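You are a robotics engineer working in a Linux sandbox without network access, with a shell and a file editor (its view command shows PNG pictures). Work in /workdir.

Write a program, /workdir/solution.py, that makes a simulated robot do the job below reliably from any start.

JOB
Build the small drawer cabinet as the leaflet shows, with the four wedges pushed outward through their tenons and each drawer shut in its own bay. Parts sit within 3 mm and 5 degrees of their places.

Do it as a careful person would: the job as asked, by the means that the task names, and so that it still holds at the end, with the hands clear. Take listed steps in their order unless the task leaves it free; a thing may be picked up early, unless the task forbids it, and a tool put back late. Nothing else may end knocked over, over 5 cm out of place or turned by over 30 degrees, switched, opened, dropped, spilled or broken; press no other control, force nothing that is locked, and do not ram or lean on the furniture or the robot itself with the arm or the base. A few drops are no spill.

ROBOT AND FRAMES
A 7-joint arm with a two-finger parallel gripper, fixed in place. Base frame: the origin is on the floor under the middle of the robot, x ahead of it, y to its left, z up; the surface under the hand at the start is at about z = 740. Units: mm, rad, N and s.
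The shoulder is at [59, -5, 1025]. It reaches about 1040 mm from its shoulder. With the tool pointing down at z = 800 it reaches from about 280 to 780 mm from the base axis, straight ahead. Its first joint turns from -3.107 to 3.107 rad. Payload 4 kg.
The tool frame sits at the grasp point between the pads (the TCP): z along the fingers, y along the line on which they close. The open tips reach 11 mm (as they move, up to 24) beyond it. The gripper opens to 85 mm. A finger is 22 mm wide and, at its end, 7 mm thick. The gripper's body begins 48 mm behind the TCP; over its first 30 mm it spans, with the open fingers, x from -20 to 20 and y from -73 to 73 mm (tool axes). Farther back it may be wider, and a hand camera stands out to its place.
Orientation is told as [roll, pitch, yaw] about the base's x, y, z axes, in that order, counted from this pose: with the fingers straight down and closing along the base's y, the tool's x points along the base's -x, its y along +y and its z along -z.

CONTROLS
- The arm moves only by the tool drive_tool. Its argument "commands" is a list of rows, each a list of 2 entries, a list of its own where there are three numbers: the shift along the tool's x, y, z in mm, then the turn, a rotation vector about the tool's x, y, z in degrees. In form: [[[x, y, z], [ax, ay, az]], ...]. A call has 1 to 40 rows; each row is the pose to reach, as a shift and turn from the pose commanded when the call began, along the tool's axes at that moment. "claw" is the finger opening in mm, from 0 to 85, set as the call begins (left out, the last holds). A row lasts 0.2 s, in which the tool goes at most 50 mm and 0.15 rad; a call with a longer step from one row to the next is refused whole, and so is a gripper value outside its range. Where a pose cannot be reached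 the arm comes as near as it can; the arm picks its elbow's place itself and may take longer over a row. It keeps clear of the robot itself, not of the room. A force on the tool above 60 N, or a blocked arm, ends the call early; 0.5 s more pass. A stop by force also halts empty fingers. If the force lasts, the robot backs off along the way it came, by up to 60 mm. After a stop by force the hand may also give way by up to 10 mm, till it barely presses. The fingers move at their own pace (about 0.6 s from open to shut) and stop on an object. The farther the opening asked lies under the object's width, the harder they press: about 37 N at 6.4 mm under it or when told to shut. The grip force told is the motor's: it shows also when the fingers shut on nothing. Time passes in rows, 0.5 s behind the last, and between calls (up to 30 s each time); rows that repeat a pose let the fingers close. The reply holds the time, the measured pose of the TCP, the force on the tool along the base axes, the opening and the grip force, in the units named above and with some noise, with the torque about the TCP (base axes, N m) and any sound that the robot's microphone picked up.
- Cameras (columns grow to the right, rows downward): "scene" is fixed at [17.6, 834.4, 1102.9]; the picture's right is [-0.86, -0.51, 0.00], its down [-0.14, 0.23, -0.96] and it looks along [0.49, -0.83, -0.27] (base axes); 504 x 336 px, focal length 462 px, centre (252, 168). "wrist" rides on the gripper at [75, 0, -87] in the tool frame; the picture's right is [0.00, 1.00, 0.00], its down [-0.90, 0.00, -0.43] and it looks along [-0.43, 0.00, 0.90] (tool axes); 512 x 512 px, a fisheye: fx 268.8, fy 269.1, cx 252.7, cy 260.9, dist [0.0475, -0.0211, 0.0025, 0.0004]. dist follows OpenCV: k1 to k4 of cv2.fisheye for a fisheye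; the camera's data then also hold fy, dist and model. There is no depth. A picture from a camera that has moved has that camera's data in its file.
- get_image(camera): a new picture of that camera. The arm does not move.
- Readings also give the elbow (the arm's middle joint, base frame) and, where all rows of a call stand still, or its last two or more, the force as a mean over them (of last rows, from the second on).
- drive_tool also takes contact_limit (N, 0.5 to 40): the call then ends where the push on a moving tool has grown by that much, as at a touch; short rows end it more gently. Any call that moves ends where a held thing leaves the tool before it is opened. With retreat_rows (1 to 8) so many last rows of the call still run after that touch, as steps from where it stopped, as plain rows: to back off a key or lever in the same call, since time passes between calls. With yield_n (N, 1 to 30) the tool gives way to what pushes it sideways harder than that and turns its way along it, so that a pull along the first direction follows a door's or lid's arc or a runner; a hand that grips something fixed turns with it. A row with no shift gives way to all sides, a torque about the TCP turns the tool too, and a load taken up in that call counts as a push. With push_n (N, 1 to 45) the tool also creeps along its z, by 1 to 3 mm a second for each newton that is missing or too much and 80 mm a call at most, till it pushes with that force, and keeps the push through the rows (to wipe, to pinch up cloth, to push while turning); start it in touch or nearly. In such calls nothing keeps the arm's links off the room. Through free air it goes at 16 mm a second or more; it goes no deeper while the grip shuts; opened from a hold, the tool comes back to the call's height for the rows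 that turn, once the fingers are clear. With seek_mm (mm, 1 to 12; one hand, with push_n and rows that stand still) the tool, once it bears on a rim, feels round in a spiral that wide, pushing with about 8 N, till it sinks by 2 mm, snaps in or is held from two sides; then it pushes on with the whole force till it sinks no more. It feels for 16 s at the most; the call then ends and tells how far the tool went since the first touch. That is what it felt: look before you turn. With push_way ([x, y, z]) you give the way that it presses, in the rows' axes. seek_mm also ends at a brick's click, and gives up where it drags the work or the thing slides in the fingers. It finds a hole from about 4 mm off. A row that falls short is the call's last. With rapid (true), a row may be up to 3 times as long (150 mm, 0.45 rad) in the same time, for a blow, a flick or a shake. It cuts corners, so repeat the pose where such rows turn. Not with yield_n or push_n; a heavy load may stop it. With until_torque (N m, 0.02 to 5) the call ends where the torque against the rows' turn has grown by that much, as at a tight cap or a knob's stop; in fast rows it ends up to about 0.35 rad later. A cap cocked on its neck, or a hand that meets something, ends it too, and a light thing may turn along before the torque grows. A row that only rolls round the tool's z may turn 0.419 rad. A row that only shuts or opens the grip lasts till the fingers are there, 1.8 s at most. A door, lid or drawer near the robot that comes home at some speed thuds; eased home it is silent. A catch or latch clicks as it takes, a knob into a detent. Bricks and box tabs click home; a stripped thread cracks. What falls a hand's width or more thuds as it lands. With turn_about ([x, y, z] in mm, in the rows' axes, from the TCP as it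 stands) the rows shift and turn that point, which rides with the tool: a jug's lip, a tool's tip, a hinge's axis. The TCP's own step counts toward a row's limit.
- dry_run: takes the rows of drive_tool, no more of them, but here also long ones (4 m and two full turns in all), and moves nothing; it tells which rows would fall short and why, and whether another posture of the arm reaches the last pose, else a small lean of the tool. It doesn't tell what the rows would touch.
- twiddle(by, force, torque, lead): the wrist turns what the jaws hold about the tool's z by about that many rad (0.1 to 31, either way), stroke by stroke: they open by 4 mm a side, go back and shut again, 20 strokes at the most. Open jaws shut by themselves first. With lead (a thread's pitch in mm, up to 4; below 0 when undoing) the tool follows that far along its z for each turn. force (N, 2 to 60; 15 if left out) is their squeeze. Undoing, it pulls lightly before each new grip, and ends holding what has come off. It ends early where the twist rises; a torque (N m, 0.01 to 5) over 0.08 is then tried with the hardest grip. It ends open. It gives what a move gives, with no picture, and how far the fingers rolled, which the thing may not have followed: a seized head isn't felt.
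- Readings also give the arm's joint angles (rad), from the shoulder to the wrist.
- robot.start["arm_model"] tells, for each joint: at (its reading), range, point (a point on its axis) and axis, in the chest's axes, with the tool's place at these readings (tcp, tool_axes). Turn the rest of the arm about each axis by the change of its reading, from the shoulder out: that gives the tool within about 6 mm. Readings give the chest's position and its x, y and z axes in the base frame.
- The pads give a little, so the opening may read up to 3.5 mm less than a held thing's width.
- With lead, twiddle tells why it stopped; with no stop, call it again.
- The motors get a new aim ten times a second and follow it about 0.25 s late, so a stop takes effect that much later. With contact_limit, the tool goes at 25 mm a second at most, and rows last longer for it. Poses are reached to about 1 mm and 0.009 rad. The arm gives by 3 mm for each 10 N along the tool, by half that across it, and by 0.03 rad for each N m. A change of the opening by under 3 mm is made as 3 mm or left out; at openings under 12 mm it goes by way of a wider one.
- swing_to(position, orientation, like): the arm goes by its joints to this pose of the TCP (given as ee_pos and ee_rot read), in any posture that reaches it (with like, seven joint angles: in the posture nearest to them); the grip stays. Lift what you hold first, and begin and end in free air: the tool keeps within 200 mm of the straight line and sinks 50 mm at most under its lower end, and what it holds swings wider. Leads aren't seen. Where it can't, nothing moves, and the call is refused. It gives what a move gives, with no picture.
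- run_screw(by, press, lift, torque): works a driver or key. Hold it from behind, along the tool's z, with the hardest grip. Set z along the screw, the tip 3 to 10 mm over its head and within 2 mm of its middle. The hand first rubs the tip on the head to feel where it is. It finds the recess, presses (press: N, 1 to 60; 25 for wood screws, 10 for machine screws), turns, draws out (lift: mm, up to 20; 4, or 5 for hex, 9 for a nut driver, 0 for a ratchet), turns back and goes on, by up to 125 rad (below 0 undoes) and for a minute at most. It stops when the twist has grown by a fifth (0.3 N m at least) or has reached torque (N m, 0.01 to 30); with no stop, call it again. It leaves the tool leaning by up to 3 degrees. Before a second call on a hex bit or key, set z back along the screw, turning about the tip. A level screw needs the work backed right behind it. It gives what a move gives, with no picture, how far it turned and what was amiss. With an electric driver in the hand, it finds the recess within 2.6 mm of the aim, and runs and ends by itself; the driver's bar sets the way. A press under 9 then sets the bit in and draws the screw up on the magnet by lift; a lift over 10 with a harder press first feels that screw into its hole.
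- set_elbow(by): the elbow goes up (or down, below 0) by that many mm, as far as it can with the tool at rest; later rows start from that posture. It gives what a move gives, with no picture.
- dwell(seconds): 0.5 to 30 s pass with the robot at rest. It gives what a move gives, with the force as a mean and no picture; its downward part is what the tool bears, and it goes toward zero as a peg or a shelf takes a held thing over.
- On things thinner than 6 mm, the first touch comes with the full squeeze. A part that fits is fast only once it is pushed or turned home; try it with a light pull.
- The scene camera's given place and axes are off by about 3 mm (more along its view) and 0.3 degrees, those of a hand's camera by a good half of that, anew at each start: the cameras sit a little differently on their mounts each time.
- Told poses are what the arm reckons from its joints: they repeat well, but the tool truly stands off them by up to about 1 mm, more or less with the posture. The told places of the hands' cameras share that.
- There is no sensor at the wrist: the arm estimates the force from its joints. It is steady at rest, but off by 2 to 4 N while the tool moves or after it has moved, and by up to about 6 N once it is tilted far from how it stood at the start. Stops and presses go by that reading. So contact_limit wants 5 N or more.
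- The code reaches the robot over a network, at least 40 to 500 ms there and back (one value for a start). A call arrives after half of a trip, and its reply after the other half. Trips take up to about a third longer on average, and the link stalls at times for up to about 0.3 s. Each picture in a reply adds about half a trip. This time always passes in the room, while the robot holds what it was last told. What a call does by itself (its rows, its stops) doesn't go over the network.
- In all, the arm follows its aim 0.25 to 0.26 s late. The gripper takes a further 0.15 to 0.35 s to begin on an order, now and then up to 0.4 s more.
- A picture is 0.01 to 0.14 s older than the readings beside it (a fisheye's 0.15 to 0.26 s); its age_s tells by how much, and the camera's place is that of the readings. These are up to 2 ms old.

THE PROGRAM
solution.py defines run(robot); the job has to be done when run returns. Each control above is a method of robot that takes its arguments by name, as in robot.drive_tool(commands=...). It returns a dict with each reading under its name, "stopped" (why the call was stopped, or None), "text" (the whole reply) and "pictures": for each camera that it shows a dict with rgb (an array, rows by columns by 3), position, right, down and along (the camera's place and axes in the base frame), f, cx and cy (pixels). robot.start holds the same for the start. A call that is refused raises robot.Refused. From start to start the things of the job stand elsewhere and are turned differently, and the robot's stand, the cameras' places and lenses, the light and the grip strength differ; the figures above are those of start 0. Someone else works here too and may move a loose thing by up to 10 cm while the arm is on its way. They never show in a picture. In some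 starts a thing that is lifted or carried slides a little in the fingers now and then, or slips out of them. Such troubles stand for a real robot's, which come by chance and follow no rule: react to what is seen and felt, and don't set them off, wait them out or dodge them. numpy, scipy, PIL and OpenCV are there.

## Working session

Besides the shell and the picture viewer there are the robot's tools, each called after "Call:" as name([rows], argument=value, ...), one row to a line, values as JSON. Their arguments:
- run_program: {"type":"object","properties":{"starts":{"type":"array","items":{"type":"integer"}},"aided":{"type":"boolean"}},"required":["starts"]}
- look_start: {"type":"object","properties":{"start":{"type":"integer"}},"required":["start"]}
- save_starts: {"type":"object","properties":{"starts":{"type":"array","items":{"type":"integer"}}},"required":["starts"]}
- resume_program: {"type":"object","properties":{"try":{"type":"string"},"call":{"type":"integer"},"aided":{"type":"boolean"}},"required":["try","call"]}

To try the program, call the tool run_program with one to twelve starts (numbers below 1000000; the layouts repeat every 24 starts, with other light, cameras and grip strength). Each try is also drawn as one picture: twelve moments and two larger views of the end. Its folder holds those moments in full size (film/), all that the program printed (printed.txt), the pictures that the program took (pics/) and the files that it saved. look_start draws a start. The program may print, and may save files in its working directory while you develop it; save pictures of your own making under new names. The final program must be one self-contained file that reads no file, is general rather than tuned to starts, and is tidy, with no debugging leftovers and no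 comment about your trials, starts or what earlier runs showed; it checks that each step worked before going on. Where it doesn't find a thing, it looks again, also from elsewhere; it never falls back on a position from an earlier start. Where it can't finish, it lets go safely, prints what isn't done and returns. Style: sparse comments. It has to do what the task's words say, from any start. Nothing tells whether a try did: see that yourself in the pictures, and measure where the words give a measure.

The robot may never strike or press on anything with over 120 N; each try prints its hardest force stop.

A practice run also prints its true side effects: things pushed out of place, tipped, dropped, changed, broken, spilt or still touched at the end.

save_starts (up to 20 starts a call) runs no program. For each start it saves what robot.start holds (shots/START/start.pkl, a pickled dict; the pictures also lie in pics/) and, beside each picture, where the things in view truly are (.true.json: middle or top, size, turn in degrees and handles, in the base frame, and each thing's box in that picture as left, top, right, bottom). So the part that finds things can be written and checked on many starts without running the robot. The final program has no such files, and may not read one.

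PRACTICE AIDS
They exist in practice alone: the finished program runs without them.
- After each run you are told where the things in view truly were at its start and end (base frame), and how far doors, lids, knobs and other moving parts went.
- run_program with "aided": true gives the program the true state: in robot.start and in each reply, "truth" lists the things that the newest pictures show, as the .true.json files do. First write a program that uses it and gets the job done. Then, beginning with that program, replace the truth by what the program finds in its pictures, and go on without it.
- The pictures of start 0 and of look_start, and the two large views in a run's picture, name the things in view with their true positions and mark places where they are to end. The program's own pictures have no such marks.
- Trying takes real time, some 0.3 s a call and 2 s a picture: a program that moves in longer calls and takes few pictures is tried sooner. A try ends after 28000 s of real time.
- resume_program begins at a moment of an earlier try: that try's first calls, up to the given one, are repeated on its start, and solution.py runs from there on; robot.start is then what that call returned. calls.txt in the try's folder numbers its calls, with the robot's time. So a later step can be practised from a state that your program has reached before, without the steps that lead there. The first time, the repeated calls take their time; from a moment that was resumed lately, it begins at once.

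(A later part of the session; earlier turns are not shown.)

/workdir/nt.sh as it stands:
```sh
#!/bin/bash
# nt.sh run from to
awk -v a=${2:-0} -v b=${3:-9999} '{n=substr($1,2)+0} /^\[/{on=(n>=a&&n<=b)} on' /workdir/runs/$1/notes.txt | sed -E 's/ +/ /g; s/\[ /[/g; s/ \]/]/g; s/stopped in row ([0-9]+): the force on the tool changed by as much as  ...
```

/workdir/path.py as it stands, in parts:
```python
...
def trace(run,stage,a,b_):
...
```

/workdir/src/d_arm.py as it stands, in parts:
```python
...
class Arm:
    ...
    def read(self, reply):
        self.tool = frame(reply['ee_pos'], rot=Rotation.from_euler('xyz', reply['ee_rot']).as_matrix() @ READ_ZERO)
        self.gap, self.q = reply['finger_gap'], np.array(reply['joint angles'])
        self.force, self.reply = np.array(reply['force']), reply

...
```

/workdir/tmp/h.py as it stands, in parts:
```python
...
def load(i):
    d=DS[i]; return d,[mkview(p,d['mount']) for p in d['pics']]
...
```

```bash
cd /workdir && W=175 ./nt.sh 045_start60 335 387 | grep -v "follow\|held\|cabinet" | head -40; ./r - <<'E'
from path import *
b,L=trace('045_start60',13,336,395)
print(b.chain.range)
E
```

```text
[335 723] overlook 0.58 975 [-0.03 -0.48 -0.02] 
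[335 723] seated wedge 0.79 0.83 53 [-0.16 0.28 -0.09 -0.05 0.08 -0.07] [-0.13 0.35 -0.23 -0.15 0.12 -0.25] 
[335 723] CHECKPOINT 13 calls 334
[336 726] elbow 46 0 [-0.9 0.7 -1 1.49 -0.13 1.12 1.48] [-0.33 0.49 0.01 1.51 -0.71 1.33 1.96] [0.88 0.57 0.39 0.32 -0.15 -0.28]
[338 730] inspect wedge 0.68 0.24 
[338 730] fetch wedge [104.05 249.23 0 0 0 125.18] [185 30 0 0 0 0.] [572.58 584.5 766.06 1.4 0.44] 48
[342 738] gripped wedge gap 48.1 off [-0.4 -0.87 0.21 0.19 -0.19 -0.04] F [-0.5 -1.2 -1.2]
[343 740] route 22 True
[350 755] elbow 110 1 [1.52 1.19 1.19 1.39 -0.69 1.11 -1.2] [1.05 0.9 0.15 1.37 0.37 0.99 -1.97] [0.08 0.11 -0.19 0.01 -0.11 -0.02]
[352 758] inspect wedge 0.67 0.32 
[352 758] == wedge [464.84 365.85 766.5 0.77 0.] 24 0
[356 765] gripped wedge gap 10.0 off [-0.27 0.47 0.4 -0.29 0 -0.19] F [1.4 0.2 -0.5]
[357 767] room 1.5997787532490708
[358 769] elbow 19 1 [0.46 0.88 -0.5 1.45 0.48 0.94 -0.31] [0.68 0.82 -0.11 1.46 0.11 0.87 -0.03] [0.3 0.19 0.2 -0.29 0 -0.19]
[358 769] route 22 True
[368 789] ready wedge [-0.52 -0.06 -0.06 0.23 -0 0.03] F [1.1 -0.1 -1.7]
[370 791] pushed True F [1.4 0.6 -1.4] missing [0.34 -0.81 0.38] lean [-0.03 -0.1 0.] 
[372 794] pushed True F [2.3 0.7 -0.1] missing [0.3 -0.1 0.23] lean [-0.07 -0.11 0.02] 
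[377 809] overlook 0.55 976 [0.06 0.57 0.1] 
[377 809] seated wedge 0.74 0.87 40 [0.01 1.56 -0.22 -0.06 0.02 0.08] [-0.03 2.49 -0.29 -0.07 0.05 0.15] 
[379 817] overlook 0.57 1042 [-0.13 -0.4 -0.15] 
[379 817] seated wedge 0.74 0.89 40 [-0.07 1.57 -0.34 -0.09 0.01 0.12] [-0.19 2.41 -0.3 -0.13 0.04 0.21] 
[379 817] REDO
[383 829] gripped wedge gap 10.0 off [-0.27 -0.23 -0.3 0.29 0.11 -0.25] F [1.1 2.1 -0.6]
[385 833] room 2.231417341881496
[386 835] elbow 86 20 [2.82 -0.76 1.68 1.66 0.77 1.44 1.66] [2.98 -0.48 2.18 1.66 0.42 1.23 2.] [-0.45 0.21 0.4 0.23 -0.29 -0.19]
[386 835] route 10 False
[387 843] stop None off 10.5 0.2 [-1.7 -2.6 18.8] [2.93 -0.5 2.09 1.63 0.45 1.28 1.96]
[387 843] no route [433.51 216.76 987.96 180 -0.24 165.16] [2.93 -0.5 2.09 1.63 0.45 1.28 1.96]
[387 843] route 22 True
336 set_elbow 0 3.5 [ 112.6 -159.   289.     1.6    0.7] [-0.33  0.49  0.01  1.51 -0.71  1.33  1.96] [ 1.5 -1.2 -2.1] 
337 drive_tool 17 4.2 [ 51.1 286.5  54.8   2.2   0.7] [ 0.41  1.24 -0.14  0.76 -0.63  1.14  1.72] [-0.2 -1.9 -2.2] hand 29 links 60 q6min 1.07 pred [ 0.41  1.24 -0.14  0.77 -0.62  1.14  1.73]
339 drive_tool 8 3.0 [-10.4 370.9  65.6   1.7   0.4] [ 0.81  1.12  0.18  0.86 -0.55  0.87  0.94] [ 0.7 -1.3 -0.8] hand 81 links 67 q6min 0.87 pred [ 0.82  1.12  0.19  0.85 -0.56  0.89  0.94]
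341 drive_tool 10 2.7 [-10.5 371.   25.7   1.6   0.4] [ 0.81  1.17  0.16  0.87 -0.56  0.81  0.94] [-0.4 -1.3 -1.2] hand 176 links 137 q6min 0.80 pred [ 0.81  1.17  0.17  0.89 -0.57  0.8   0.95]
342 drive_tool 1 1.7 [-10.5 371.   26.    1.6   0.4] [ 0.81  1.17  0.16  0.87 -0.56  0.81  0.94] [-0.5 -1.2 -1.2] hand 178 links 137 q6min 0.81 pred [ 0.81  1.17  0.16  0.87 -0.56  0.81  0.94]
343 drive_tool 8 2.2 [-10.  371.6  61.9   1.6   0.4] [ 0.82  1.13  0.2   0.85 -0.57  0.88  0.92] [ 0.9 -0.8 -2.9] hand 179 links 138 q6min 0.82 pred [ 0.81  1.12  0.18  0.86 -0.55  0.87  0.91]
344 drive_tool 20 4.7 [-55.  149.7  70.7  -0.5   0.4] [ 1.52  1.18  1.19  1.39 -0.68  1.12 -1.2 ] [ 3.3  1.1 -0.7] hand 55 links 151 q6min 0.55 pred [ 1.52  1.18  1.2   1.38 -0.68  1.12 -1.2 ]
346 drive_tool 5 1.8 [-55.8 149.1  50.   -0.5   0.4] [ 1.51  1.2   1.17  1.4  -0.7   1.08 -1.21] [ 2.6  1.4 -0.2] hand 53 links 161 q6min 1.08 pred [ 1.51  1.21  1.17  1.4  -0.7   1.08 -1.21]
347 drive_tool 8 2.1 [-55.1 149.8  26.   -0.5   0.4] [ 1.5   1.24  1.14  1.4  -0.72  1.04 -1.22] [ 2.3 -0.2  1.4] hand 46 links 145 q6min 1.04 pred [ 1.51  1.24  1.15  1.4  -0.72  1.04 -1.21]
348 drive_tool 1 1.2 [-55.5 149.7  24.8  -0.5   0.4] [ 1.5   1.24  1.14  1.4  -0.72  1.04 -1.22] [3.2 0.3 0.4] hand 46 links 146 q6min 1.04 pred [ 1.5   1.24  1.14  1.4  -0.72  1.04 -1.22]
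349 drive_tool 7 2.0 [-55.7 149.7  65.2  -0.5   0.4] [ 1.52  1.19  1.19  1.39 -0.69  1.11 -1.2 ] [ 2.4  0.3 -1.3] hand 46 links 146 q6min 1.05 pred [ 1.51  1.18  1.18  1.39 -0.68  1.1  -1.21]
350 set_elbow 0 3.2 [-55.5 149.6  65.2  -0.5   0.4] [ 1.05  0.9   0.15  1.37  0.37  0.99 -1.97] [ 1.5  1.4 -0.3] 
351 drive_tool 11 2.9 [-83.2 148.   86.9  -0.1  -0.4] [ 0.44  0.95 -0.39  1.2   0.02  1.22 -1.03] [ 1.  -0.2 -0.3] hand 36 links 137 q6min 0.89 pred [ 0.44  0.96 -0.41  1.19  0.03  1.22 -1.04]
353 drive_tool 12 3.3 [-57.5 131.8  66.4   1.   -0. ] [ 0.45  0.88 -0.51  1.44  0.48  0.95 -0.32] [ 1.  -0.2 -0.5] hand 22 links 135 q6min 0.95 pred [ 0.45  0.87 -0.5   1.44  0.47  0.95 -0.32]
355 drive_tool 10 2.8 [-57.5 131.7  26.1   1.    0. ] [ 0.47  0.94 -0.48  1.47  0.51  0.87 -0.33] [ 1.5  0.1 -0.5] hand 21 links 108 q6min 0.87 pred [ 0.46  0.94 -0.49  1.46  0.51  0.87 -0.33]
356 drive_tool 1 1.3 [-57.5 131.7  26.2   1.    0. ] [ 0.47  0.94 -0.48  1.47  0.51  0.87 -0.33] [ 1.4  0.2 -0.5] hand 32 links 108 q6min 0.87 pred [ 0.47  0.94 -0.48  1.47  0.51  0.87 -0.33]
357 drive_tool 8 2.2 [-57.4 132.3  62.3   1.    0. ] [ 0.46  0.88 -0.5   1.45  0.48  0.94 -0.31] [ 0.5  0.  -1.9] hand 22 links 109 q6min 0.87 pred [ 0.46  0.88 -0.5   1.45  0.49  0.94 -0.31]
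358 set_elbow 0 1.7 [-57.4 132.3  62.3   1.    0. ] [ 0.68  0.82 -0.11  1.46  0.11  0.87 -0.03] [2.  1.2 0. ] 
359 drive_tool 26 9.3 [-49.4 -19.5 247.9  -3.1  -0. ] [ 0.06  0.43 -0.68  1.61  0.29  1.21  2.09] [ 1.8  0.  -0.9] hand 9 links 137 q6min 0.92 pred [ 0.04  0.44 -0.7   1.61  0.3   1.21  2.07]
361 drive_tool 5 2.1 [-50.8 -18.9 224.7  -3.1   0. ] [ 0.07  0.46 -0.67  1.65  0.31  1.14  2.07] [1.  1.1 0.5] hand 7 links 200 q6min 1.14 pred [ 0.07  0.45 -0.67  1.65  0.31  1.14  2.07]
362 drive_tool 5 1.6 [-50.9 -19.2 214.   -3.1   0. ] [ 0.07  0.47 -0.66  1.68  0.32  1.11  2.06] [1.3 2.1 0.7] hand 1 links 200 q6min 1.11 pred [ 0.07  0.47 -0.66  1.68  0.32  1.11  2.06]
363 drive_tool 1 1.2 [-51.  -19.2 213.6  -3.1   0. ] [ 0.07  0.47 -0.66  1.68  0.32  1.11  2.06] [ 1.2 -0.2 -1.5] hand 2 links 200 q6min 1.11 pred [ 0.07  0.47 -0.66  1.68  0.32  1.11  2.06]
364 drive_tool 2 0.9 [-51.  -19.2 213.8  -3.1   0. ] [ 0.07  0.47 -0.66  1.68  0.32  1.11  2.06] [ 1.2 -0.2 -1.5] hand 2 links 200 q6min 1.11 pred [ 0.07  0.47 -0.66  1.68  0.32  1.11  2.06]
365 drive_tool 1 1.2 [-51.  -19.2 213.8  -3.1   0. ] [ 0.07  0.47 -0.66  1.68  0.32  1.11  2.06] [ 1.1 -0.2 -1.5] hand 2 links 200 q6min 1.11 pred [ 0.07  0.47 -0.66  1.68  0.32  1.11  2.06]
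366 drive_tool 4 1.4 [-51.  -19.2 213.8  -3.1   0. ] [ 0.07  0.47 -0.66  1.68  0.32  1.11  2.06] [ 1.1 -0.2 -1.5] hand 2 links 200 q6min 1.11 pred [ 0.07  0.47 -0.66  1.68  0.32  1.11  2.06]
368 drive_tool 4 1.8 [-51.  -19.2 213.8  -3.1   0. ] [ 0.07  0.47 -0.66  1.68  0.32  1.11  2.06] [ 1.1 -0.1 -1.7] hand 2 links 200 q6min 1.11 pred [ 0.07  0.47 -0.66  1.68  0.32  1.11  2.06]
369 drive_tool 11 2.8 [-69.5 -18.6 213.8  -3.1  -0. ] [ 0.09  0.44 -0.67  1.72  0.31  1.09  2.03] [ 1.4  0.6 -1.4] hand 2 links 200 q6min 1.09 pred [ 0.08  0.44 -0.67  1.72  0.31  1.09  2.03]
371 drive_tool 5 2.1 [-86.7 -19.3 213.9  -3.1  -0. ] [ 0.1   0.42 -0.68  1.75  0.3   1.08  2.  ] [ 2.3  0.7 -0.1] hand 1 links 200 q6min 1.08 pred [ 0.1   0.42 -0.68  1.75  0.3   1.08  2.  ]
373 drive_tool 1 1.6 [-86.5 -19.2 213.9   3.1  -0. ] [ 0.1   0.42 -0.68  1.75  0.3   1.08  2.  ] [ 2.1  0.7 -0.2] hand 1 links 200 q6min 1.08 pred [ 0.1   0.42 -0.68  1.75  0.3   1.08  2.  ]
374 drive_tool 7 2.0 [-86.7 -19.4 258.7   3.1  -0. ] [ 0.07  0.37 -0.71  1.66  0.25  1.21  2.04] [ 2.1  1.3 -1.6] hand 1 links 200 q6min 1.09 pred [ 0.08  0.37 -0.71  1.66  0.25  1.21  2.04]
375 drive_tool 40 11.2 [-104.3  -28.6  363.3   -1.7   -0.3] [ 0.48 -0.01  0.07  1.75 -0.26  1.17 -2.3 ] [ 1.8  0.6 -2.1] hand 25 links 200 q6min 1.16 pred [ 0.5  -0.01  0.08  1.75 -0.26  1.16 -2.3 ]
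376 drive_tool 2 1.0 [-104.4  -29.8  363.9   -1.7   -0.3] [ 0.48 -0.02  0.06  1.75 -0.25  1.16 -2.34] [ 2.6 -0.6 -0.3] hand 128 links 200 q6min 1.16 pred [ 0.49 -0.02  0.06  1.76 -0.25  1.16 -2.35]
378 drive_tool 29 7.3 [-126.  -158.1  288.1    1.4    0.7] [ 1.31 -0.69  1.01  2.33  0.09  0.72  0.82] [ 1.9 -2.2 -3. ] hand 104 links 200 q6min 0.68 pred [ 1.26 -0.64  1.02  2.33 -0.01  0.73  0.95]
380 drive_tool 18 8.5 [-87.4 -20.  253.   -3.1   0. ] [ 2.81 -0.71  1.63  1.73  0.72  1.41  1.59] [-0.1  0.   0.1] hand 19 links 200 q6min 0.75 pred [ 2.82 -0.71  1.64  1.73  0.71  1.41  1.59]
382 drive_tool 10 2.8 [-86.5 -19.8 213.7  -3.1   0. ] [ 2.84 -0.76  1.69  1.8   0.78  1.33  1.54] [ 1.3  2.2 -0.3] hand 1 links 200 q6min 1.32 pred [ 2.84 -0.75  1.69  1.81  0.78  1.32  1.54]
383 drive_tool 1 1.1 [-86.4 -19.7 213.9  -3.1   0. ] [ 2.84 -0.76  1.68  1.8   0.78  1.33  1.54] [ 1.1  2.1 -0.6] hand 1 links 200 q6min 1.33 pred [ 2.84 -0.76  1.69  1.8   0.78  1.33  1.54]
384 drive_tool 9 2.4 [-51.1 -19.3 213.8  -3.1   0. ] [ 2.84 -0.81  1.71  1.72  0.81  1.38  1.62] [-1.2  0.8 -1.5] hand 2 links 200 q6min 1.34 pred [ 2.83 -0.8   1.71  1.72  0.81  1.37  1.62]
385 drive_tool 6 1.7 [-49.2 -19.7 246.7  -3.1  -0. ] [ 2.82 -0.76  1.68  1.66  0.77  1.44  1.66] [ 3.4  0.7 -9.4] hand 6 links 200 q6min 1.38 pred [ 2.83 -0.77  1.67  1.65  0.77  1.45  1.66]
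386 set_elbow 0 1.8 [-49.7 -19.4 247.   -3.1  -0. ] [ 2.98 -0.48  2.18  1.66  0.42  1.23  2.  ] [ 3.4  1.  -6.6] 
387 drive_tool 11 7.7 [-49.7 -18.7 258.4   3.1   0. ] [ 2.93 -0.5   2.09  1.63  0.45  1.28  1.96] [-1.7 -2.6 18.8] hand 9 links 200 q6min 1.20 pred [ 2.98 -0.48  2.18  1.65  0.42  1.23  2.  ]
388 drive_tool 11 10.3 [-44.4 -14.3 440.4  -3.1   0. ] [ 2.96 -0.64  1.61  1.06  0.69  1.97  1.83] [ 2.1  1.6 -0.6] hand 16 links 200 q6min 1.29 pred None
389 drive_tool 6 5.1 [-20.    8.2 440.9   3.1  -0. ] [ 3.06 -0.68  1.66  0.94  0.76  1.99  1.87] [-0.5  0.1  0.2] hand 183 links 200 q6min 1.98 pred None
390 drive_tool 7 2.0 [-93.5 -64.2 448.5   3.1  -0. ] [ 2.67 -0.52  1.42  1.28  0.54  1.89  1.8 ] [ 1.6  1.8 -1.5] hand 184 links 999 q6min 9.00 pred None
392 set_elbow 0 1.8 [-93.2 -64.  448.6   3.1  -0. ] [ 2.69 -0.26  1.88  1.28  0.25  1.76  2.13] [ 1.4  1.7 -0.4] 
393 drive_tool 13 8.6 [-40.5 -12.5 266.    3.1  -0. ] [ 2.9  -0.52  2.02  1.62  0.51  1.28  1.92] [13.9  4.6 36.7] hand 8 links 200 q6min 1.26 pred [ 2.9  -0.54  2.03  1.66  0.5   1.26  1.91]
394 set_elbow 0 3.1 [-40.5 -13.3 266.3   3.1  -0. ] [ 2.98 -0.45  2.2   1.62  0.4   1.23  2.02] [13.1  3.9 36.6] 
395 drive_tool 11 21.5 [-44.7 -17.7 431.4   3.1   0. ] [ 2.97 -0.53  1.86  1.09  0.52  1.87  1.96] [0.3 1.  0.2] hand 17 links 200 q6min 1.26 pred None
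[[-3.    3.  ]
 [-2.15  2.15]
 [-3.    3.  ]
 [ 0.22  2.5 ]
 [-2.97  2.97]
 [-2.    2.  ]
 [-3.05  3.05]]
```

```bash
cd /workdir && ./r - <<'E'
import glob,pickle,numpy as np,collections
np.set_printoptions(precision=2,suppress=True,linewidth=170)
tot=0;C=collections.Counter();bad=[]
for d in sorted(glob.glob('runs/04[035]_start*')+glob.glob('runs/03[78]_start*')):
    try: L=pickle.load(open(d+'/log.pkl','rb')); N=open(d+'/notes.txt').read().splitlines()
    except: continue
    for i,(n,kw,r) in enumerate(L):
        if 'joint angles' not in r: continue
        q=np.array(r['joint angles']); tot+=1
        nxt=L[i+1][0] if i+1<len(L) else ''
        kind='held' if 3<r['finger_gap'] and r['grasp_force']>5 else 'look' if nxt=='get_image' and r['finger_gap']<3 else 'other'
        for t in (0.1,0,-0.2,-0.4,-0.6):
            if q[1]<t: C[kind,t]+=1
        if q[1]<-0.2 and d[5:]!='045_start60': bad.append((d[5:],i+1,n,kind,q,np.array(r['ee_pos'])))
print(tot,sorted(C.items()))
for b in bad[::max(1,len(bad)//40)]: print(*b)
E
```

```text
16486 [(('held', -0.6), 13), (('held', -0.4), 28), (('held', -0.2), 34), (('held', 0), 35), (('held', 0.1), 36), (('look', -0.6), 1), (('look', -0.4), 5), (('look', -0.2), 6), (('look', 0), 7), (('look', 0.1), 9), (('other', -0.6), 13), (('other', -0.4), 16), (('other', -0.2), 35), (('other', 0), 74), (('other', 0.1), 178)]
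038_start39 1 start other [ 2.16 -0.77  1.37  1.54  0.76  1.73  2.42] [ 459.4  -24.3 1076.8]
038_start39 2 drive_tool other [ 2.17 -0.75  1.36  1.51  0.75  1.76  2.44] [ 459.1  -24.2 1090. ]
038_start39 80 drive_tool look [ 1.67 -0.55  1.66  2.42 -0.21  0.31  1.28] [397.5  90.  943.1]
038_start39 82 set_elbow other [ 1.85 -0.26  2.09  2.42 -0.92  0.56  2.06] [397.7  89.7 943.4]
038_start39 83 drive_tool other [ 2.44 -0.27  2.1   1.44  0.08  1.38  0.67] [ 485.1  112.8 1130. ]
038_start41 95 drive_tool look [ 1.92 -0.54  1.66  2.41 -0.2   0.31  1.26] [370.9 168.6 944.1]
038_start41 97 set_elbow other [ 2.09 -0.27  2.08  2.41 -0.91  0.55  2.03] [370.9 168.7 944.2]
038_start41 98 drive_tool other [ 2.7  -0.27  2.12  1.44  0.08  1.38  0.67] [ 446.8  209.7 1130.2]
038_start46 1 start other [-2.4  -0.72 -1.42  1.56 -0.72  1.68 -2.21] [ 452.2  -48.3 1054.9]
038_start46 2 drive_tool other [-2.41 -0.69 -1.4   1.47 -0.69  1.76 -2.24] [ 452.4  -48.2 1089.9]
038_start46 82 drive_tool look [ 1.76 -0.46  1.73  2.42 -0.51  0.36  1.59] [388.1 117.3 944.2]
038_start46 84 set_elbow other [ 1.91 -0.26  2.06  2.42 -0.92  0.56  2.05] [388.3 117.3 944.2]
038_start46 85 drive_tool other [ 2.53 -0.26  2.11  1.45  0.08  1.37  0.68] [ 474.6  147.6 1129.5]
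040_start120 307 drive_tool other [ 0.81 -0.26  1.63  2.42 -0.76  0.6   1.87] [ 370.8 -112.3  967.3]
040_start142 565 drive_tool other [ 1.63 -0.43  1.36  2.2  -0.24  0.61  1.12] [ 402.2  156.4 1029. ]
040_start142 567 set_elbow other [ 1.48 -0.22  1.42  2.2  -0.61  0.73  1.52] [ 402.4  156.3 1028.5]
040_start142 568 drive_tool other [ 1.79 -0.33  1.88  2.04 -0.42  0.61  1.26] [ 512.7   46.5 1028.4]
040_start142 570 set_elbow other [ 1.88 -0.26  2.05  2.04 -0.58  0.67  1.41] [ 512.7   46.9 1028.5]
040_start142 571 drive_tool other [ 1.29 -0.36  1.22  2.26 -0.41  0.69  1.35] [ 377.1  124.1 1028.2]
040_start142 573 set_elbow other [ 1.07 -0.22  1.13  2.26 -0.63  0.8   1.6 ] [ 377.1  124.2 1028.2]
040_start145 81 drive_tool look [ 1.66 -0.79  1.44  2.44  0.7   0.39  0.32] [391.9  82.4 943.2]
040_start145 83 set_elbow other [ 1.75 -0.27  2.01  2.44 -0.9   0.55  2.05] [392.2  82.4 943.5]
043_start49 1 start other [ 2.15 -0.86  1.37  1.67  0.84  1.66  2.36] [ 459.5  -31.9 1028.2]
043_start49 2 drive_tool other [ 2.16 -0.79  1.32  1.5   0.78  1.79  2.42] [ 459.4  -31.8 1090.3]
043_start57 358 drive_tool other [ 0.34 -0.27 -0.32  2.37 -0.45  0.35  0.48] [ 313.3  254.7 1028.8]
045_start63 80 drive_tool look [ 1.7  -0.39  1.81  2.42 -0.69  0.42  1.79] [398.2  89.1 945.1]
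045_start63 82 set_elbow other [ 1.81 -0.27  2.04  2.42 -0.9   0.55  2.03] [398.1  89.2 944.9]
045_start63 83 drive_tool other [ 2.41 -0.3   2.02  1.44  0.13  1.39  0.63] [ 485.9  112.1 1129.8]
045_start65 90 drive_tool look [ 1.89 -0.48  1.69  2.43 -0.42  0.34  1.5 ] [364.9 164.8 945. ]
045_start65 92 set_elbow other [ 2.03 -0.26  2.03  2.43 -0.91  0.55  2.05] [365.1 164.8 945.1]
045_start65 93 drive_tool other [ 2.62 -0.3   1.98  1.45  0.14  1.38  0.61] [ 447.5  209.6 1130.4]
```

```bash
cd /workdir && ls && wc -l src/* && cat src/g_job*
```

```text
base0.py
base1.py
build.py
calstat.py
carries.py
debug.py
dev.py
dr.sh
ed.py
ev.py
fin.py
flip.py
gr.sh
heldres.py
leaf.py
lib0.py
light.py
mc.py
mk.sh
mont.py
mv.py
nt.sh
path.py
pics
r
rel.py
rs.sh
runs
shelfres.py
shelfz.py
shots
solution.py
src
start0
sv.py
tab.py
tmp
tr.py
trk.py
two.sh
   403 src/a_geom.py
   213 src/b_see.py
   367 src/c_find.py
   345 src/d_arm.py
   436 src/e_plan.py
   488 src/f_hand.py
   480 src/g_job.py
  2732 total


# ---------------------------------------------------------------- the job

# how far a part that was let go may lie from its seat: along and about its own axes
LEEWAY = {'divider': ((2, 6, 7), (7, 1.5, 1.5)), 'back': ((1.5, 1.5, 12), (1, 1, 0.5)),
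          'top': ((1.5, 1.5, 10), (4, 3, 0.5))}

Fitted = namedtuple('Fitted', 'thing grip turn')


class Builder(Worker):
    def __init__(self, robot):
        super().__init__(robot)
        self.done, self.fitted, self.seat, self.plan = 0, {}, SEATS[0], None
        self.site = self.view = self.lined_up = None
        self.sight, self.agrees, self.hitched, self.askew = 0.0, True, False, []

    def seat_for(self, thing):
        return [seat for seat in (*SEATS, self.seat) if seat.kind == thing.kind][-1]

    def fetch(self, thing, site):
        """Lays a thing where it is in no one's way and can be taken to its seat, or a step nearer to that."""
        spot = self.layout.spot(thing, self.seat_for(thing), site)
        if not spot:
            way_out = not thing.racked and self.layout.way_out(thing)
            if not way_out:
                raise Trouble(f'there is no way to move the {thing.kind} on')
            return self.drag(thing, *way_out)
        T, grip = spot
        note('fetch', thing.kind, pose(inv(self.layout.room) @ thing.T), pose(inv(self.layout.room) @ T), tool_state(thing.T @ grip.T), grip.width)  # dbg
        self.carry(thing, grip, T)

    def clear_away(self, things, site):
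        for thing in things:
            self.inspect(thing)
            self.fetch(thing, site)

    def place_plinth(self):
        layout, plinth = self.layout, self.layout.cabinet
        self.update()
        self.inspect(plinth)
        if not layout.fallen(plinth) and layout.site_price(plinth.T) + layout.hindrance(plinth.T) < 14:
            return
        _, site, grip = layout.site()
        if grip is None:
            raise Trouble('there is no good place for the plinth')
        note('site', pose(inv(layout.room) @ site))  # dbg
        crowd = [thing for thing in layout.trapped(site) if layout.can_pick(thing, layout.solids(thing))]
        if crowd:
            self.clear_away(crowd, site)
            self.inspect(plinth)
        self.carry(plinth, grip, site)
        self.inspect(plinth)
        if layout.fallen(plinth):
            raise Trouble('the plinth does not lie flat')

    def lay_out(self):
        """Fetches the loose parts that the cabinet would hem in later."""
        layout, site = self.layout, self.layout.cabinet.T
        self.update()
        for thing in [t for t in layout.things if not t.racked and t is not layout.cabinet]:
            seat = self.seat_for(thing)
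            if seat is not self.seat and not layout.can_pick(thing, layout.later(thing, site, seat)):
                if layout.spot(thing, seat, site):
                    self.clear_away([thing], site)

    def choose(self, seat):
        """The thing for a seat, looked at from near by, with the grip and the turn to put it in with."""
        layout, site = self.layout, self.layout.cabinet.T
        loose = [t for t in layout.things if not t.racked and t is not layout.cabinet]
        crowd = layout.crowd(layout.way_in(site, seat), 6, layout.cabinet) + [t for t in loose if layout.fallen(t)]
        queue = [t for t in crowd if t.kind == seat.kind] or layout.queue(seat.kind, site)
        thing = min(queue, key=lambda t: (layout.cheapest(t.T, site, seat, layout.solids(t)) == np.inf,
                                          not layout.can_pick(t, layout.solids(t))))
        self.clear_away([t for t in dict.fromkeys(crowd) if t is not thing], site)
        for _ in range(6):
            self.inspect(thing)
            plans = layout.plans(thing.T, site, seat, layout.solids(thing))
            if plans:
                return Fitted(thing, *plans[0][1:])
            T = thing.T if thing.racked else None
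            if not thing.racked and layout.cheapest(None, site, seat, layout.solids(thing)) < np.inf:
                self.fetch(thing, site)
                continue
            blockers = [t for t in loose if t is not thing
                        and layout.cheapest(T, site, seat, layout.solids(thing, t)) < np.inf]
            if not blockers and layout.cheapest(T, site, seat, layout.solids(thing, *loose)) < np.inf:
                blockers = sorted((t for t in loose if t is not thing),
                                  key=lambda t: np.linalg.norm(t.centre - (site @ seat.T if T is None else T)[:3, 3]))
            if blockers:
                self.clear_away(blockers[:1], site)
            else:
                self.fetch(thing, site)
        raise Trouble(f'the {seat.name} is out of reach')

    def see_cabinet(self, view):
        """Measures the cabinet in a close picture. Tells whether it is about where it was."""
        cabinet = self.layout.cabinet
        cover = self.layout.cover(cabinet)
        fit = Fit([view], cabinet.shape, cabinet.T, spread(0.9, 0.9, 0.3, 0, 0, 0.25), cover, (0, 0, 0), False)
        wide = Fit([view], cabinet.shape, cabinet.T, spread(13, 13, 0.3, 0, 0, 4), cover, (0, 0, 0))
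        note('cabinet', round(fit.score, 2), round(wide.score, 2), fit.count, pose(inv(cabinet.T) @ fit.T)[[0, 1, 2, 5]], pose(inv(cabinet.T) @ wide.T)[[0, 1, 5]], versus(cabinet, fit.T))  # dbg
        if fit.count < 60:
            return True
        near = np.less(apart(cabinet.T, wide.T), (3.5, 1.2)).all()
        if near and wide.count > 200 and wide.score > max(0.55, fit.score + 0.1):
            fit, cabinet.T = wide, level(wide.T, cabinet.T)
        if fit.score < max(0.3, 0.7 * wide.score):
            return False
        self.site = fit.T
        return True

    def fit_cabinet(self, view, starts, limits):
        """The cabinet's best fit. Where that is poor, the sides are left out, since they may lean."""
        cabinet, fits = self.layout.cabinet, []
        for shape in [cabinet.shape] + [assembly(SEATS[:self.done], SEATS[:2])] * (0 < self.done <= TOP.index):
            if all(fit.score < 0.5 for fit in fits):
                fits += [Fit([view], shape, T, limits, self.layout.cover(cabinet), (0, 0, 0)) for T in starts]
        return max(fits, key=lambda fit: fit.score * (1 if fit.count > 100 else 0.01))

    def overlook(self, thing, earlier=(), side=(0, -0.6, 0.8)):
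        """Measures the cabinet from the front and above, looking at one of its parts."""
        cabinet = self.layout.cabinet
        view = self.watch(thing, 250, earlier, side=cabinet.T[:3, :3] @ side)
        fit = self.fit_cabinet(view, [cabinet.T], spread(10, 10, 0, 0, 0, 3))
        note('overlook', round(fit.score, 2), fit.count, pose(inv(cabinet.T) @ fit.T)[[0, 1, 5]], versus(cabinet, fit.T))  # dbg
        if fit.score < (0.31 if np.less(apart(cabinet.T, fit.T), (2.5, 0.8)).all() else 0.4):
            starts = [cabinet.T @ frame((x, y, 0), yaw) for x, y, yaw in grid(*[span(-100, 100, 40)] * 2, (-14, 0, 14))]
            fit = self.fit_cabinet(view, starts, spread(22, 22, 0, 0, 0, 8))
            if fit.score < 0.4:
                raise Trouble('the cabinet is not where it was')
        cabinet.T = self.site = fit.T
        self.review(view, thing, self.held, cabinet)
        self.askew = self.leaning_sides(view) if self.done <= TOP.index and TOP.index not in self.fitted else []
        return view

    def leaning_sides(self, view):
        """The seats and poses of the sides that lean in their mortises."""
        cabinet, built, found = self.layout.cabinet, SEATS[:self.done], []
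        for seat in built[:2]:
            rest = Thing('plinth', cabinet.T, assembly(other for other in built if other is not seat))
            cover, limits = self.layout.cover(cabinet) + rest.boxes(), spread(1, 1, 0.5, 0.1, 1.2, 0.2)
            fits = [Fit([view], SHAPES[seat.kind], cabinet.T @ nudged(seat.T, spread(ry=lean)), limits, cover, (0, 0, 0))
                    for lean in (0, -3.5, 3.5)]
            fit = max(fits, key=lambda fit: fit.score)
            if fit.score > 0.48 and fit.count > 100 and lean_of(fit.T) > 1.8:
                note('LEANS', seat.name, fit.score, lean_of(fit.T))  # dbg
                found.append((seat, fit.T))
        return found

    def straighten(self):
        """Sets the sides upright that lean."""
        arm, layout = self.arm, self.layout
        for seat, T in self.askew:
            side = Thing(seat.kind, layout.cabinet.T @ seat.T)
            for _, grip in sorted(layout.picks(side, layout.solids()), key=lambda pick: pick[0])[:1]:
                leaning, upright = T @ grip.T, side.T @ grip.T
                self.go(shifted(leaning, 45 * Z), [leaning, upright], grip.opening)
                if arm.drive(line(arm.aim, leaning, 5) + [leaning], contact_limit=12.0):
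                    arm.claw(0)
                    arm.move(upright, 3)
                    arm.claw(grip.opening)
                arm.move(shifted(arm.aim, 45 * Z), 15)
        if self.askew:
            self.overlook(layout.cabinet)
        if self.askew:
            raise Trouble('a side does not stand upright')

    def measure(self, reach=9.0):
        """Looks at the held part and the cabinet."""
        self.check_grip()
        self.view = self.arm.look()
        self.sight = self.see_held(self.view, reach)
        self.agrees = self.see_cabinet(self.view)

    def tool_for(self, T):
        """The tool's pose with the held part at a pose in the plinth's frame."""
        return self.site @ T @ frame(yaw=self.plan.turn) @ inv(self.hold)

    def slope(self):
        """By how many mm the held part's right end is higher than its middle."""
        return 105 * (inv(self.site) @ self.arm.tool @ self.hold @ frame(yaw=self.plan.turn))[2, 0]

    def square_wedge(self, seat):
        """Lays the held wedge on the top and grips it afresh, so that it lies flat."""
        arm = self.arm
        low = self.tool_for(shifted(seat.T, seat.ready))
        arm.move(shifted(low, 12 * Z), 12)
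        arm.drive(line(arm.aim, low, 3) + [low], contact_limit=7.0)
        self.check_grip()
        T = arm.tool @ self.hold
        arm.claw(release_opening(self.grip))
        T = level(T, self.site @ seat.T)
        arm.drive([T @ self.grip.T] * 2)
        arm.claw(0)
        self.hold = self.gripped = pinched(self.grip, arm.tool, T)

    def push(self, seat, poses, step, limit):
        """Takes the held part through poses in the plinth's frame. Returns how far it stays short of the last."""
        arm = self.arm
        lean = (arm.tool - arm.aim)[:3, :3] @ self.hold[:3, 3]
        stops = [arm.aim] + [shifted(self.tool_for(T), -lean) for T in poses]
        rows = [T for A, B in zip(stops, stops[1:]) for T in line(A, B, step)]
        through = arm.drive(rows + rows[-1:], contact_limit=limit)
        self.measure(1.5 if seat.kind in ('wedge', 'shelf') else 9.0)
        missing = (poses[-1] - inv(self.site) @ self.held.T)[:3, 3]
        note('pushed', through, 'F', arm.force, 'missing', missing, 'lean', lean, versus(self.held))  # dbg
        return missing @ seat.way

    def enter(self, seat, offset, trust):
        """One go at the seat, from where the part waits. Tells whether it went in."""
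        arm, poses, self.lined_up = self.arm, [shifted(T, offset) for T in entry_poses(seat)], None
        self.measure()
        if not (self.agrees or trust):
            return False
        if seat.kind == 'wedge':
            self.square_wedge(seat)
        arm.move(self.tool_for(poses[0]), 14)
        self.measure()
        if self.has_slid(self.view):
            note('SLID')  # dbg
            self.droop = 15.0
            raise Trouble(f'the {seat.name} has slid in the fingers')
        if not (self.agrees or trust):
            return False
        arm.move(self.tool_for(poses[0]), 8)
        note('ready', seat.name, pose(inv(self.tool_for(poses[0])) @ arm.tool), 'F', arm.force)  # dbg
        sight, trust, self.lined_up = self.sight, trust or seat.way[2], arm.aim
        if poses[1:]:
            short = self.push(seat, poses[1:], 2.0, 9.0)
            if seat.kind == 'back' and self.sight < 0.6 * sight:
                self.droop = 15.0
                raise Trouble('the back has turned in the fingers')
            if short > 3 or not (self.agrees or trust) or seat is TOP and abs(self.slope()) > 2.8:
                return False
        short = self.push(seat, [shifted(seat.T, seat.free + 1.2 * seat.way)], 4.5 if poses[1:] else 2.0, 12.0)
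        self.hitched = seat.kind == 'divider' and short > 3
        if self.hitched and short > 11:
            self.droop = short + 8
            raise Trouble(f'the {seat.name} hangs too low in the fingers')
        return short < (9 if seat.kind in EDGE_ON else 3) and (self.agrees or trust)

    def back_out(self, seat):
        """Draws the hand back along the way in, to where the part waits. A top that slopes would jam on the tenons."""
        arm, axes = self.arm, self.site[:3, :3]
        if seat is TOP and abs(self.slope()) > 2.8:
            T = arm.tool @ self.hold
            arm.move(level(T, shifted(T, Z * abs(self.slope()))) @ inv(self.hold), 2)
        offset = (inv(self.site) @ arm.tool @ self.hold - seat.T)[:3, 3]
        depth = (offset - seat.ready) @ seat.way
        if self.lined_up is not None:
            depth, self.lined_up = max(depth, (arm.aim - self.lined_up)[:3, 3] @ axes @ seat.way), None
        if depth > 0.5:
            arm.move(shifted(arm.aim, -axes @ seat.way * depth), 6)
        if np.linalg.norm(offset - seat.wait) > 6:
            arm.move(shifted(arm.aim, axes @ (seat.wait - seat.ready)), 14)

    def put_in(self, seat, bias=0 * Z):
        """Tries the held part in its seat, a little to each side where it doesn't go in at once."""
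        cabinet, across, trust = self.layout.cabinet, np.cross(seat.way, Y if seat.kind == 'wedge' else X), False
        for a, b in [(0, 0), (0, 0), (0, 0), (1, 1), (-1, -1), (1, -1), (-1, 1)][:3 if seat.kind in EDGE_ON else 7]:
            self.site = cabinet.T
            then = [self.tool_for(T) for T in (entry_poses(seat)[0], shifted(seat.T, seat.free + seat.way))]
            hand = np.vstack([moved_balls(T, gripper_balls(self.grip.width)) for T in then])
            note('room', self.layout.solids(self.held).clearance(hand))  # dbg
            if self.layout.solids(self.held).clearance(hand) < -3:
                raise Trouble(f'the {seat.name} lies too crooked in the fingers')
            self.go(self.tool_for(shifted(seat.T, seat.wait)), then)
            try:
                if self.enter(seat, bias + 0.9 * (a * across + b * np.cross(across, seat.way)), trust):
                    return self.release(seat)
            except Trouble:
                if self.gripping():
                    self.back_out(seat)
                    self.arm.move(shifted(self.arm.aim, Z * self.droop), 12)
                raise
            note('MISS', self.agrees, self.slope())  # dbg
            if seat is TOP and abs(self.slope()) > 1.5:
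                # a side gives way outward only, so the top is caught at the end that it lies away from
                bias = np.clip(bias + 1.1 * np.sign(self.slope()) * X, -3.3, 3.3)
            self.back_out(seat)
            if seat is TOP or not (self.agrees and seat.way[2]):
                before = cabinet.T
                self.overlook(cabinet)
                trust = not self.agrees and apart(before, cabinet.T, seat.T[:3, 3])[0] < 2.5
                if self.askew:
                    raise Trouble('a side leans')
        raise Trouble(f'the {seat.name} does not go in')

    def release(self, seat):
        ways = {'shelf': (0, -14, 44), 'back': (0, 0, 72), **dict.fromkeys(DRAWERS, (0, -40, 30))}
        way = ways.get(seat.kind, Z * max(self.grip.away[2], 45))
        self.fitted[seat.index], self.held.racked, self.lined_up = self.plan, False, None
        self.let_go(self.site[:3, :3] @ way)

    def shut(self, thing, seat):
        """Pushes a drawer or a shelf home with the fingertips."""
        layout, arm = self.layout, self.arm
        site = layout.cabinet.T
        out = min(0.0, (inv(site) @ thing.T)[1, 3] - seat.T[1, 3])
        for grip in layout.pushers(site, seat, layout.solids(thing)):
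            start, end = (site @ seat.T @ shifted(grip.T, Y * y) for y in (out - 24, 0.8))
            if self.reach(start, [end], grip.width):
                note('shut', tool_state(grip.T), grip.width, out)  # dbg
                arm.drive(line(arm.aim, end, 4) + [end], contact_limit=14.0)
                arm.move(shifted(end, -35 * site[:3, 1]), 12)
                thing.T = site @ seat.T
                return
        raise Trouble(f'the {seat.name} cannot be pushed home')

    def is_seated(self, seat):
        """Looks whether a part sits in its place. One that two pictures show elsewhere gets that pose."""
        (thing, _, turn), views, along = self.fitted[seat.index], [], np.abs(seat.way @ seat.T[:3, :3])
        side = (-0.55 if seat.T[0, 3] > 0 else 0.55, -0.4, 0.75) if seat.kind == 'divider' else (0, -0.6, 0.8)
        shifts, turns = LEEWAY.get(seat.kind, (1.5 + 9 * along, (1, 1, 1)))
        for _ in range(2):
            views.append(self.overlook(thing, views, side))
            site, cover = self.layout.cabinet.T, self.layout.cover(thing)
            home = site @ seat.T @ frame(yaw=turn)
            fit = Fit(views[-1:], thing.shape, home, spread(1, 1, 1, 0.7, 0.7, 0.7), cover, coarse=False)
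            loose = Fit(views[-1:], thing.shape, shifted(home, -5 * site[:3, :3] @ seat.way),
                        spread(*shifts, *turns), cover)
            note('seated', seat.name, round(fit.score, 2), round(loose.score, 2), fit.count, pose(inv(home) @ fit.T), pose(inv(home) @ loose.T), versus(thing, home))  # dbg
            alike = fit.score > 0.33 and (loose.score < fit.score + 0.12 or np.less(apart(home, loose.T), 2.2).all())
            if alike and not self.hitched:
                thing.T = home
                return True
        if loose.score < 0.36:
            thing.lost = True
            raise Trouble(f'the {seat.name} has left its place')
        thing.T = home if alike else loose.T
        return False

    def secure(self, seat):
        """Sees to it that a part which was put in sits in its place."""
        thing, grip, _ = self.plan = self.fitted[seat.index]
        for _ in range(4):
            out = apart(thing.T, self.layout.cabinet.T @ seat.T)[0]
            if out < 12 and self.is_seated(seat):
                return
            note('REDO' if out < 12 else 'open')  # dbg
            if seat.kind in PUSHED:
                self.shut(thing, seat)
            else:
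                # a divider that stands on the rim of its groove leans the way that it has to go
                lean = (inv(self.layout.cabinet.T) @ thing.T)[1, 2] * (seat.kind == 'divider')
                self.take(thing, grip._replace(opening=release_opening(grip)), squared=True)
                del self.fitted[seat.index]
                self.back_out(seat)
                self.put_in(seat, np.clip(25 * lean, -1.2, 1.2) * Y)
        raise Trouble(f'the {seat.name} does not sit in its place')

    def build(self, seat):
        layout, self.seat = self.layout, seat
        if seat.index not in self.fitted:
            self.straighten()
            self.lay_out()
            thing, grip, turn = self.plan = self.choose(seat)
            note('==', seat.name, tool_state(thing.T @ grip.T), grip.opening, turn)  # dbg
            self.take(thing, grip)
            self.lift()
            self.put_in(seat)
        self.secure(seat)
        layout.things.remove(self.plan.thing)
        self.done = len(self.fitted)
        layout.cabinet.shape = STAGES[self.done]

    def recheck(self, seat):
        """Looks again at a part that may have crept out since it was put in."""
        layout, (thing, _, turn) = self.layout, self.fitted[seat.index]
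        thing.T = seat_pose(layout.cabinet.T, seat, turn, 0 * Z)
        layout.things.append(thing)
        layout.cabinet.shape = assembly(other for other in SEATS if other is not seat)
        self.insist(self.build, seat)

    def stands(self, seat):
        """Looks into the finished cabinet whether a divider is in its place."""
        cabinet = self.layout.cabinet
        for x in (0.45, -0.45):
            view = self.overlook(Thing(seat.kind, cabinet.T @ seat.T), side=(x, -0.8, 0.4))
            rest = Thing('plinth', cabinet.T, assembly(other for other in SEATS if other is not seat))
            fit = Fit([view], SHAPES[seat.kind], cabinet.T @ seat.T, spread(1, 1, 1, 0.7, 0.7, 0.7), rest.boxes())
            note('stands', seat.name, fit.score, fit.count, pose(inv(cabinet.T @ seat.T) @ fit.T))  # dbg
            if fit.score > 0.35 or not fit.count:
                return True
        return False

    def slots(self, thing):
        """The free places in the rack that a part fits in, and places on its way into the seat."""
        poses, seat = super().slots(thing), self.seat
        if self.plan and self.plan.thing is thing:
            poses += [seat_pose(self.layout.cabinet.T, seat, self.plan.turn, -seat.way * depth)
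                      for depth in span(0, -seat.ready @ seat.way - 4, 7)[:1 if seat.way[2] else None]]
        return poses

    def in_rack(self, thing, T):
        return lean_of(T) < 10 and any(apart(T, slot)[0] < 25 for slot in super().slots(thing))

    def put_back(self):
        """Gets the held part out of the hand, onto the table or into the rack."""
        thing, layout = self.held, self.layout
        thing.T = self.arm.tool @ self.hold
        spot = thing.kind in ('divider', 'wedge', *PUSHED) and layout.spot(thing, self.seat_for(thing), layout.cabinet.T, self.grip)
        if not (spot and self.set_down(spot[0])):
            self.set_down(thing.origin)
        thing.racked = self.in_rack(thing, thing.T)

    def recover(self):
        """After a step that failed: gets the hand empty, and finds out where things are."""
        if self.gripping():
            self.put_back()
        elif self.held:
            self.held.T, self.held.lost = self.arm.tool @ self.hold, True
            self.unwind()
            self.held = None
        thing = self.plan and self.plan.thing
        if thing and thing.lost:
            self.inspect(thing)
            self.fitted.pop(self.seat.index, None)
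            if thing.racked and not self.in_rack(thing, thing.T):
                self.fitted[self.seat.index], thing.racked = self.plan, False
        self.update()
        if self.layout.cabinet.shape is not SHAPES['plinth'] or not self.layout.fallen(self.layout.cabinet):
            self.overlook(self.layout.cabinet)

    def insist(self, step, *args):
        for attempt in range(8):
            try:
                if attempt and step != self.survey:
                    self.recover()
                return step(*args)
            except (Trouble, self.arm.robot.Refused) as trouble:
                note('TROUBLE', trouble, [l.split()[-1] for l in traceback.format_exc().splitlines() if l.startswith('  File')][1:])  # dbg
                reason = str(trouble)
        raise Failure(reason)

    def prepare(self):
        if resumed(self): return  # dbg
        self.calibrate()
        self.insist(self.survey)
        experiment(self)  # dbg
        self.insist(self.place_plinth)

    def work(self):
        self.prepare()
        while self.done < len(SEATS):
            if checkpoint(self): return  # dbg
            self.insist(self.build, SEATS[self.done])
        if checkpoint(self): return  # dbg
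        for seat in SEATS:
            if seat.kind in ('wedge', *PUSHED):
                self.recheck(seat)
        for seat in SEATS:
            if seat.kind == 'divider' and seat.T[2, 3] > 24 and not self.stands(seat):
                raise Failure(f'the {seat.name} does not stand in its place')

    def withdraw(self):
        """Leaves nothing in the hand, and the hand clear of everything."""
        with contextlib.suppress(Trouble, self.arm.robot.Refused):
            if self.gripping():
                self.put_back()
        with contextlib.suppress(Trouble, self.arm.robot.Refused):
            if self.gripping():
                self.set_down(self.held.origin)
        if self.gripping():
            arm = self.arm
            arm.drive(line(arm.aim, shifted(arm.aim, Z * (TABLE - arm.aim[2, 3])), 5), contact_limit=8.0)
            self.let_go(60 * Z)
        self.unwind()


def run(robot):
    builder = Builder(robot)
    try:
        builder.work()
    except (Failure, Trouble, robot.Refused) as reason:
        note('FAILED', reason)  # dbg
        print(f'Stopped: {reason}. Not done:', ', '.join(seat.name for seat in SEATS[builder.done:]) or 'the last check')
    builder.withdraw()
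```

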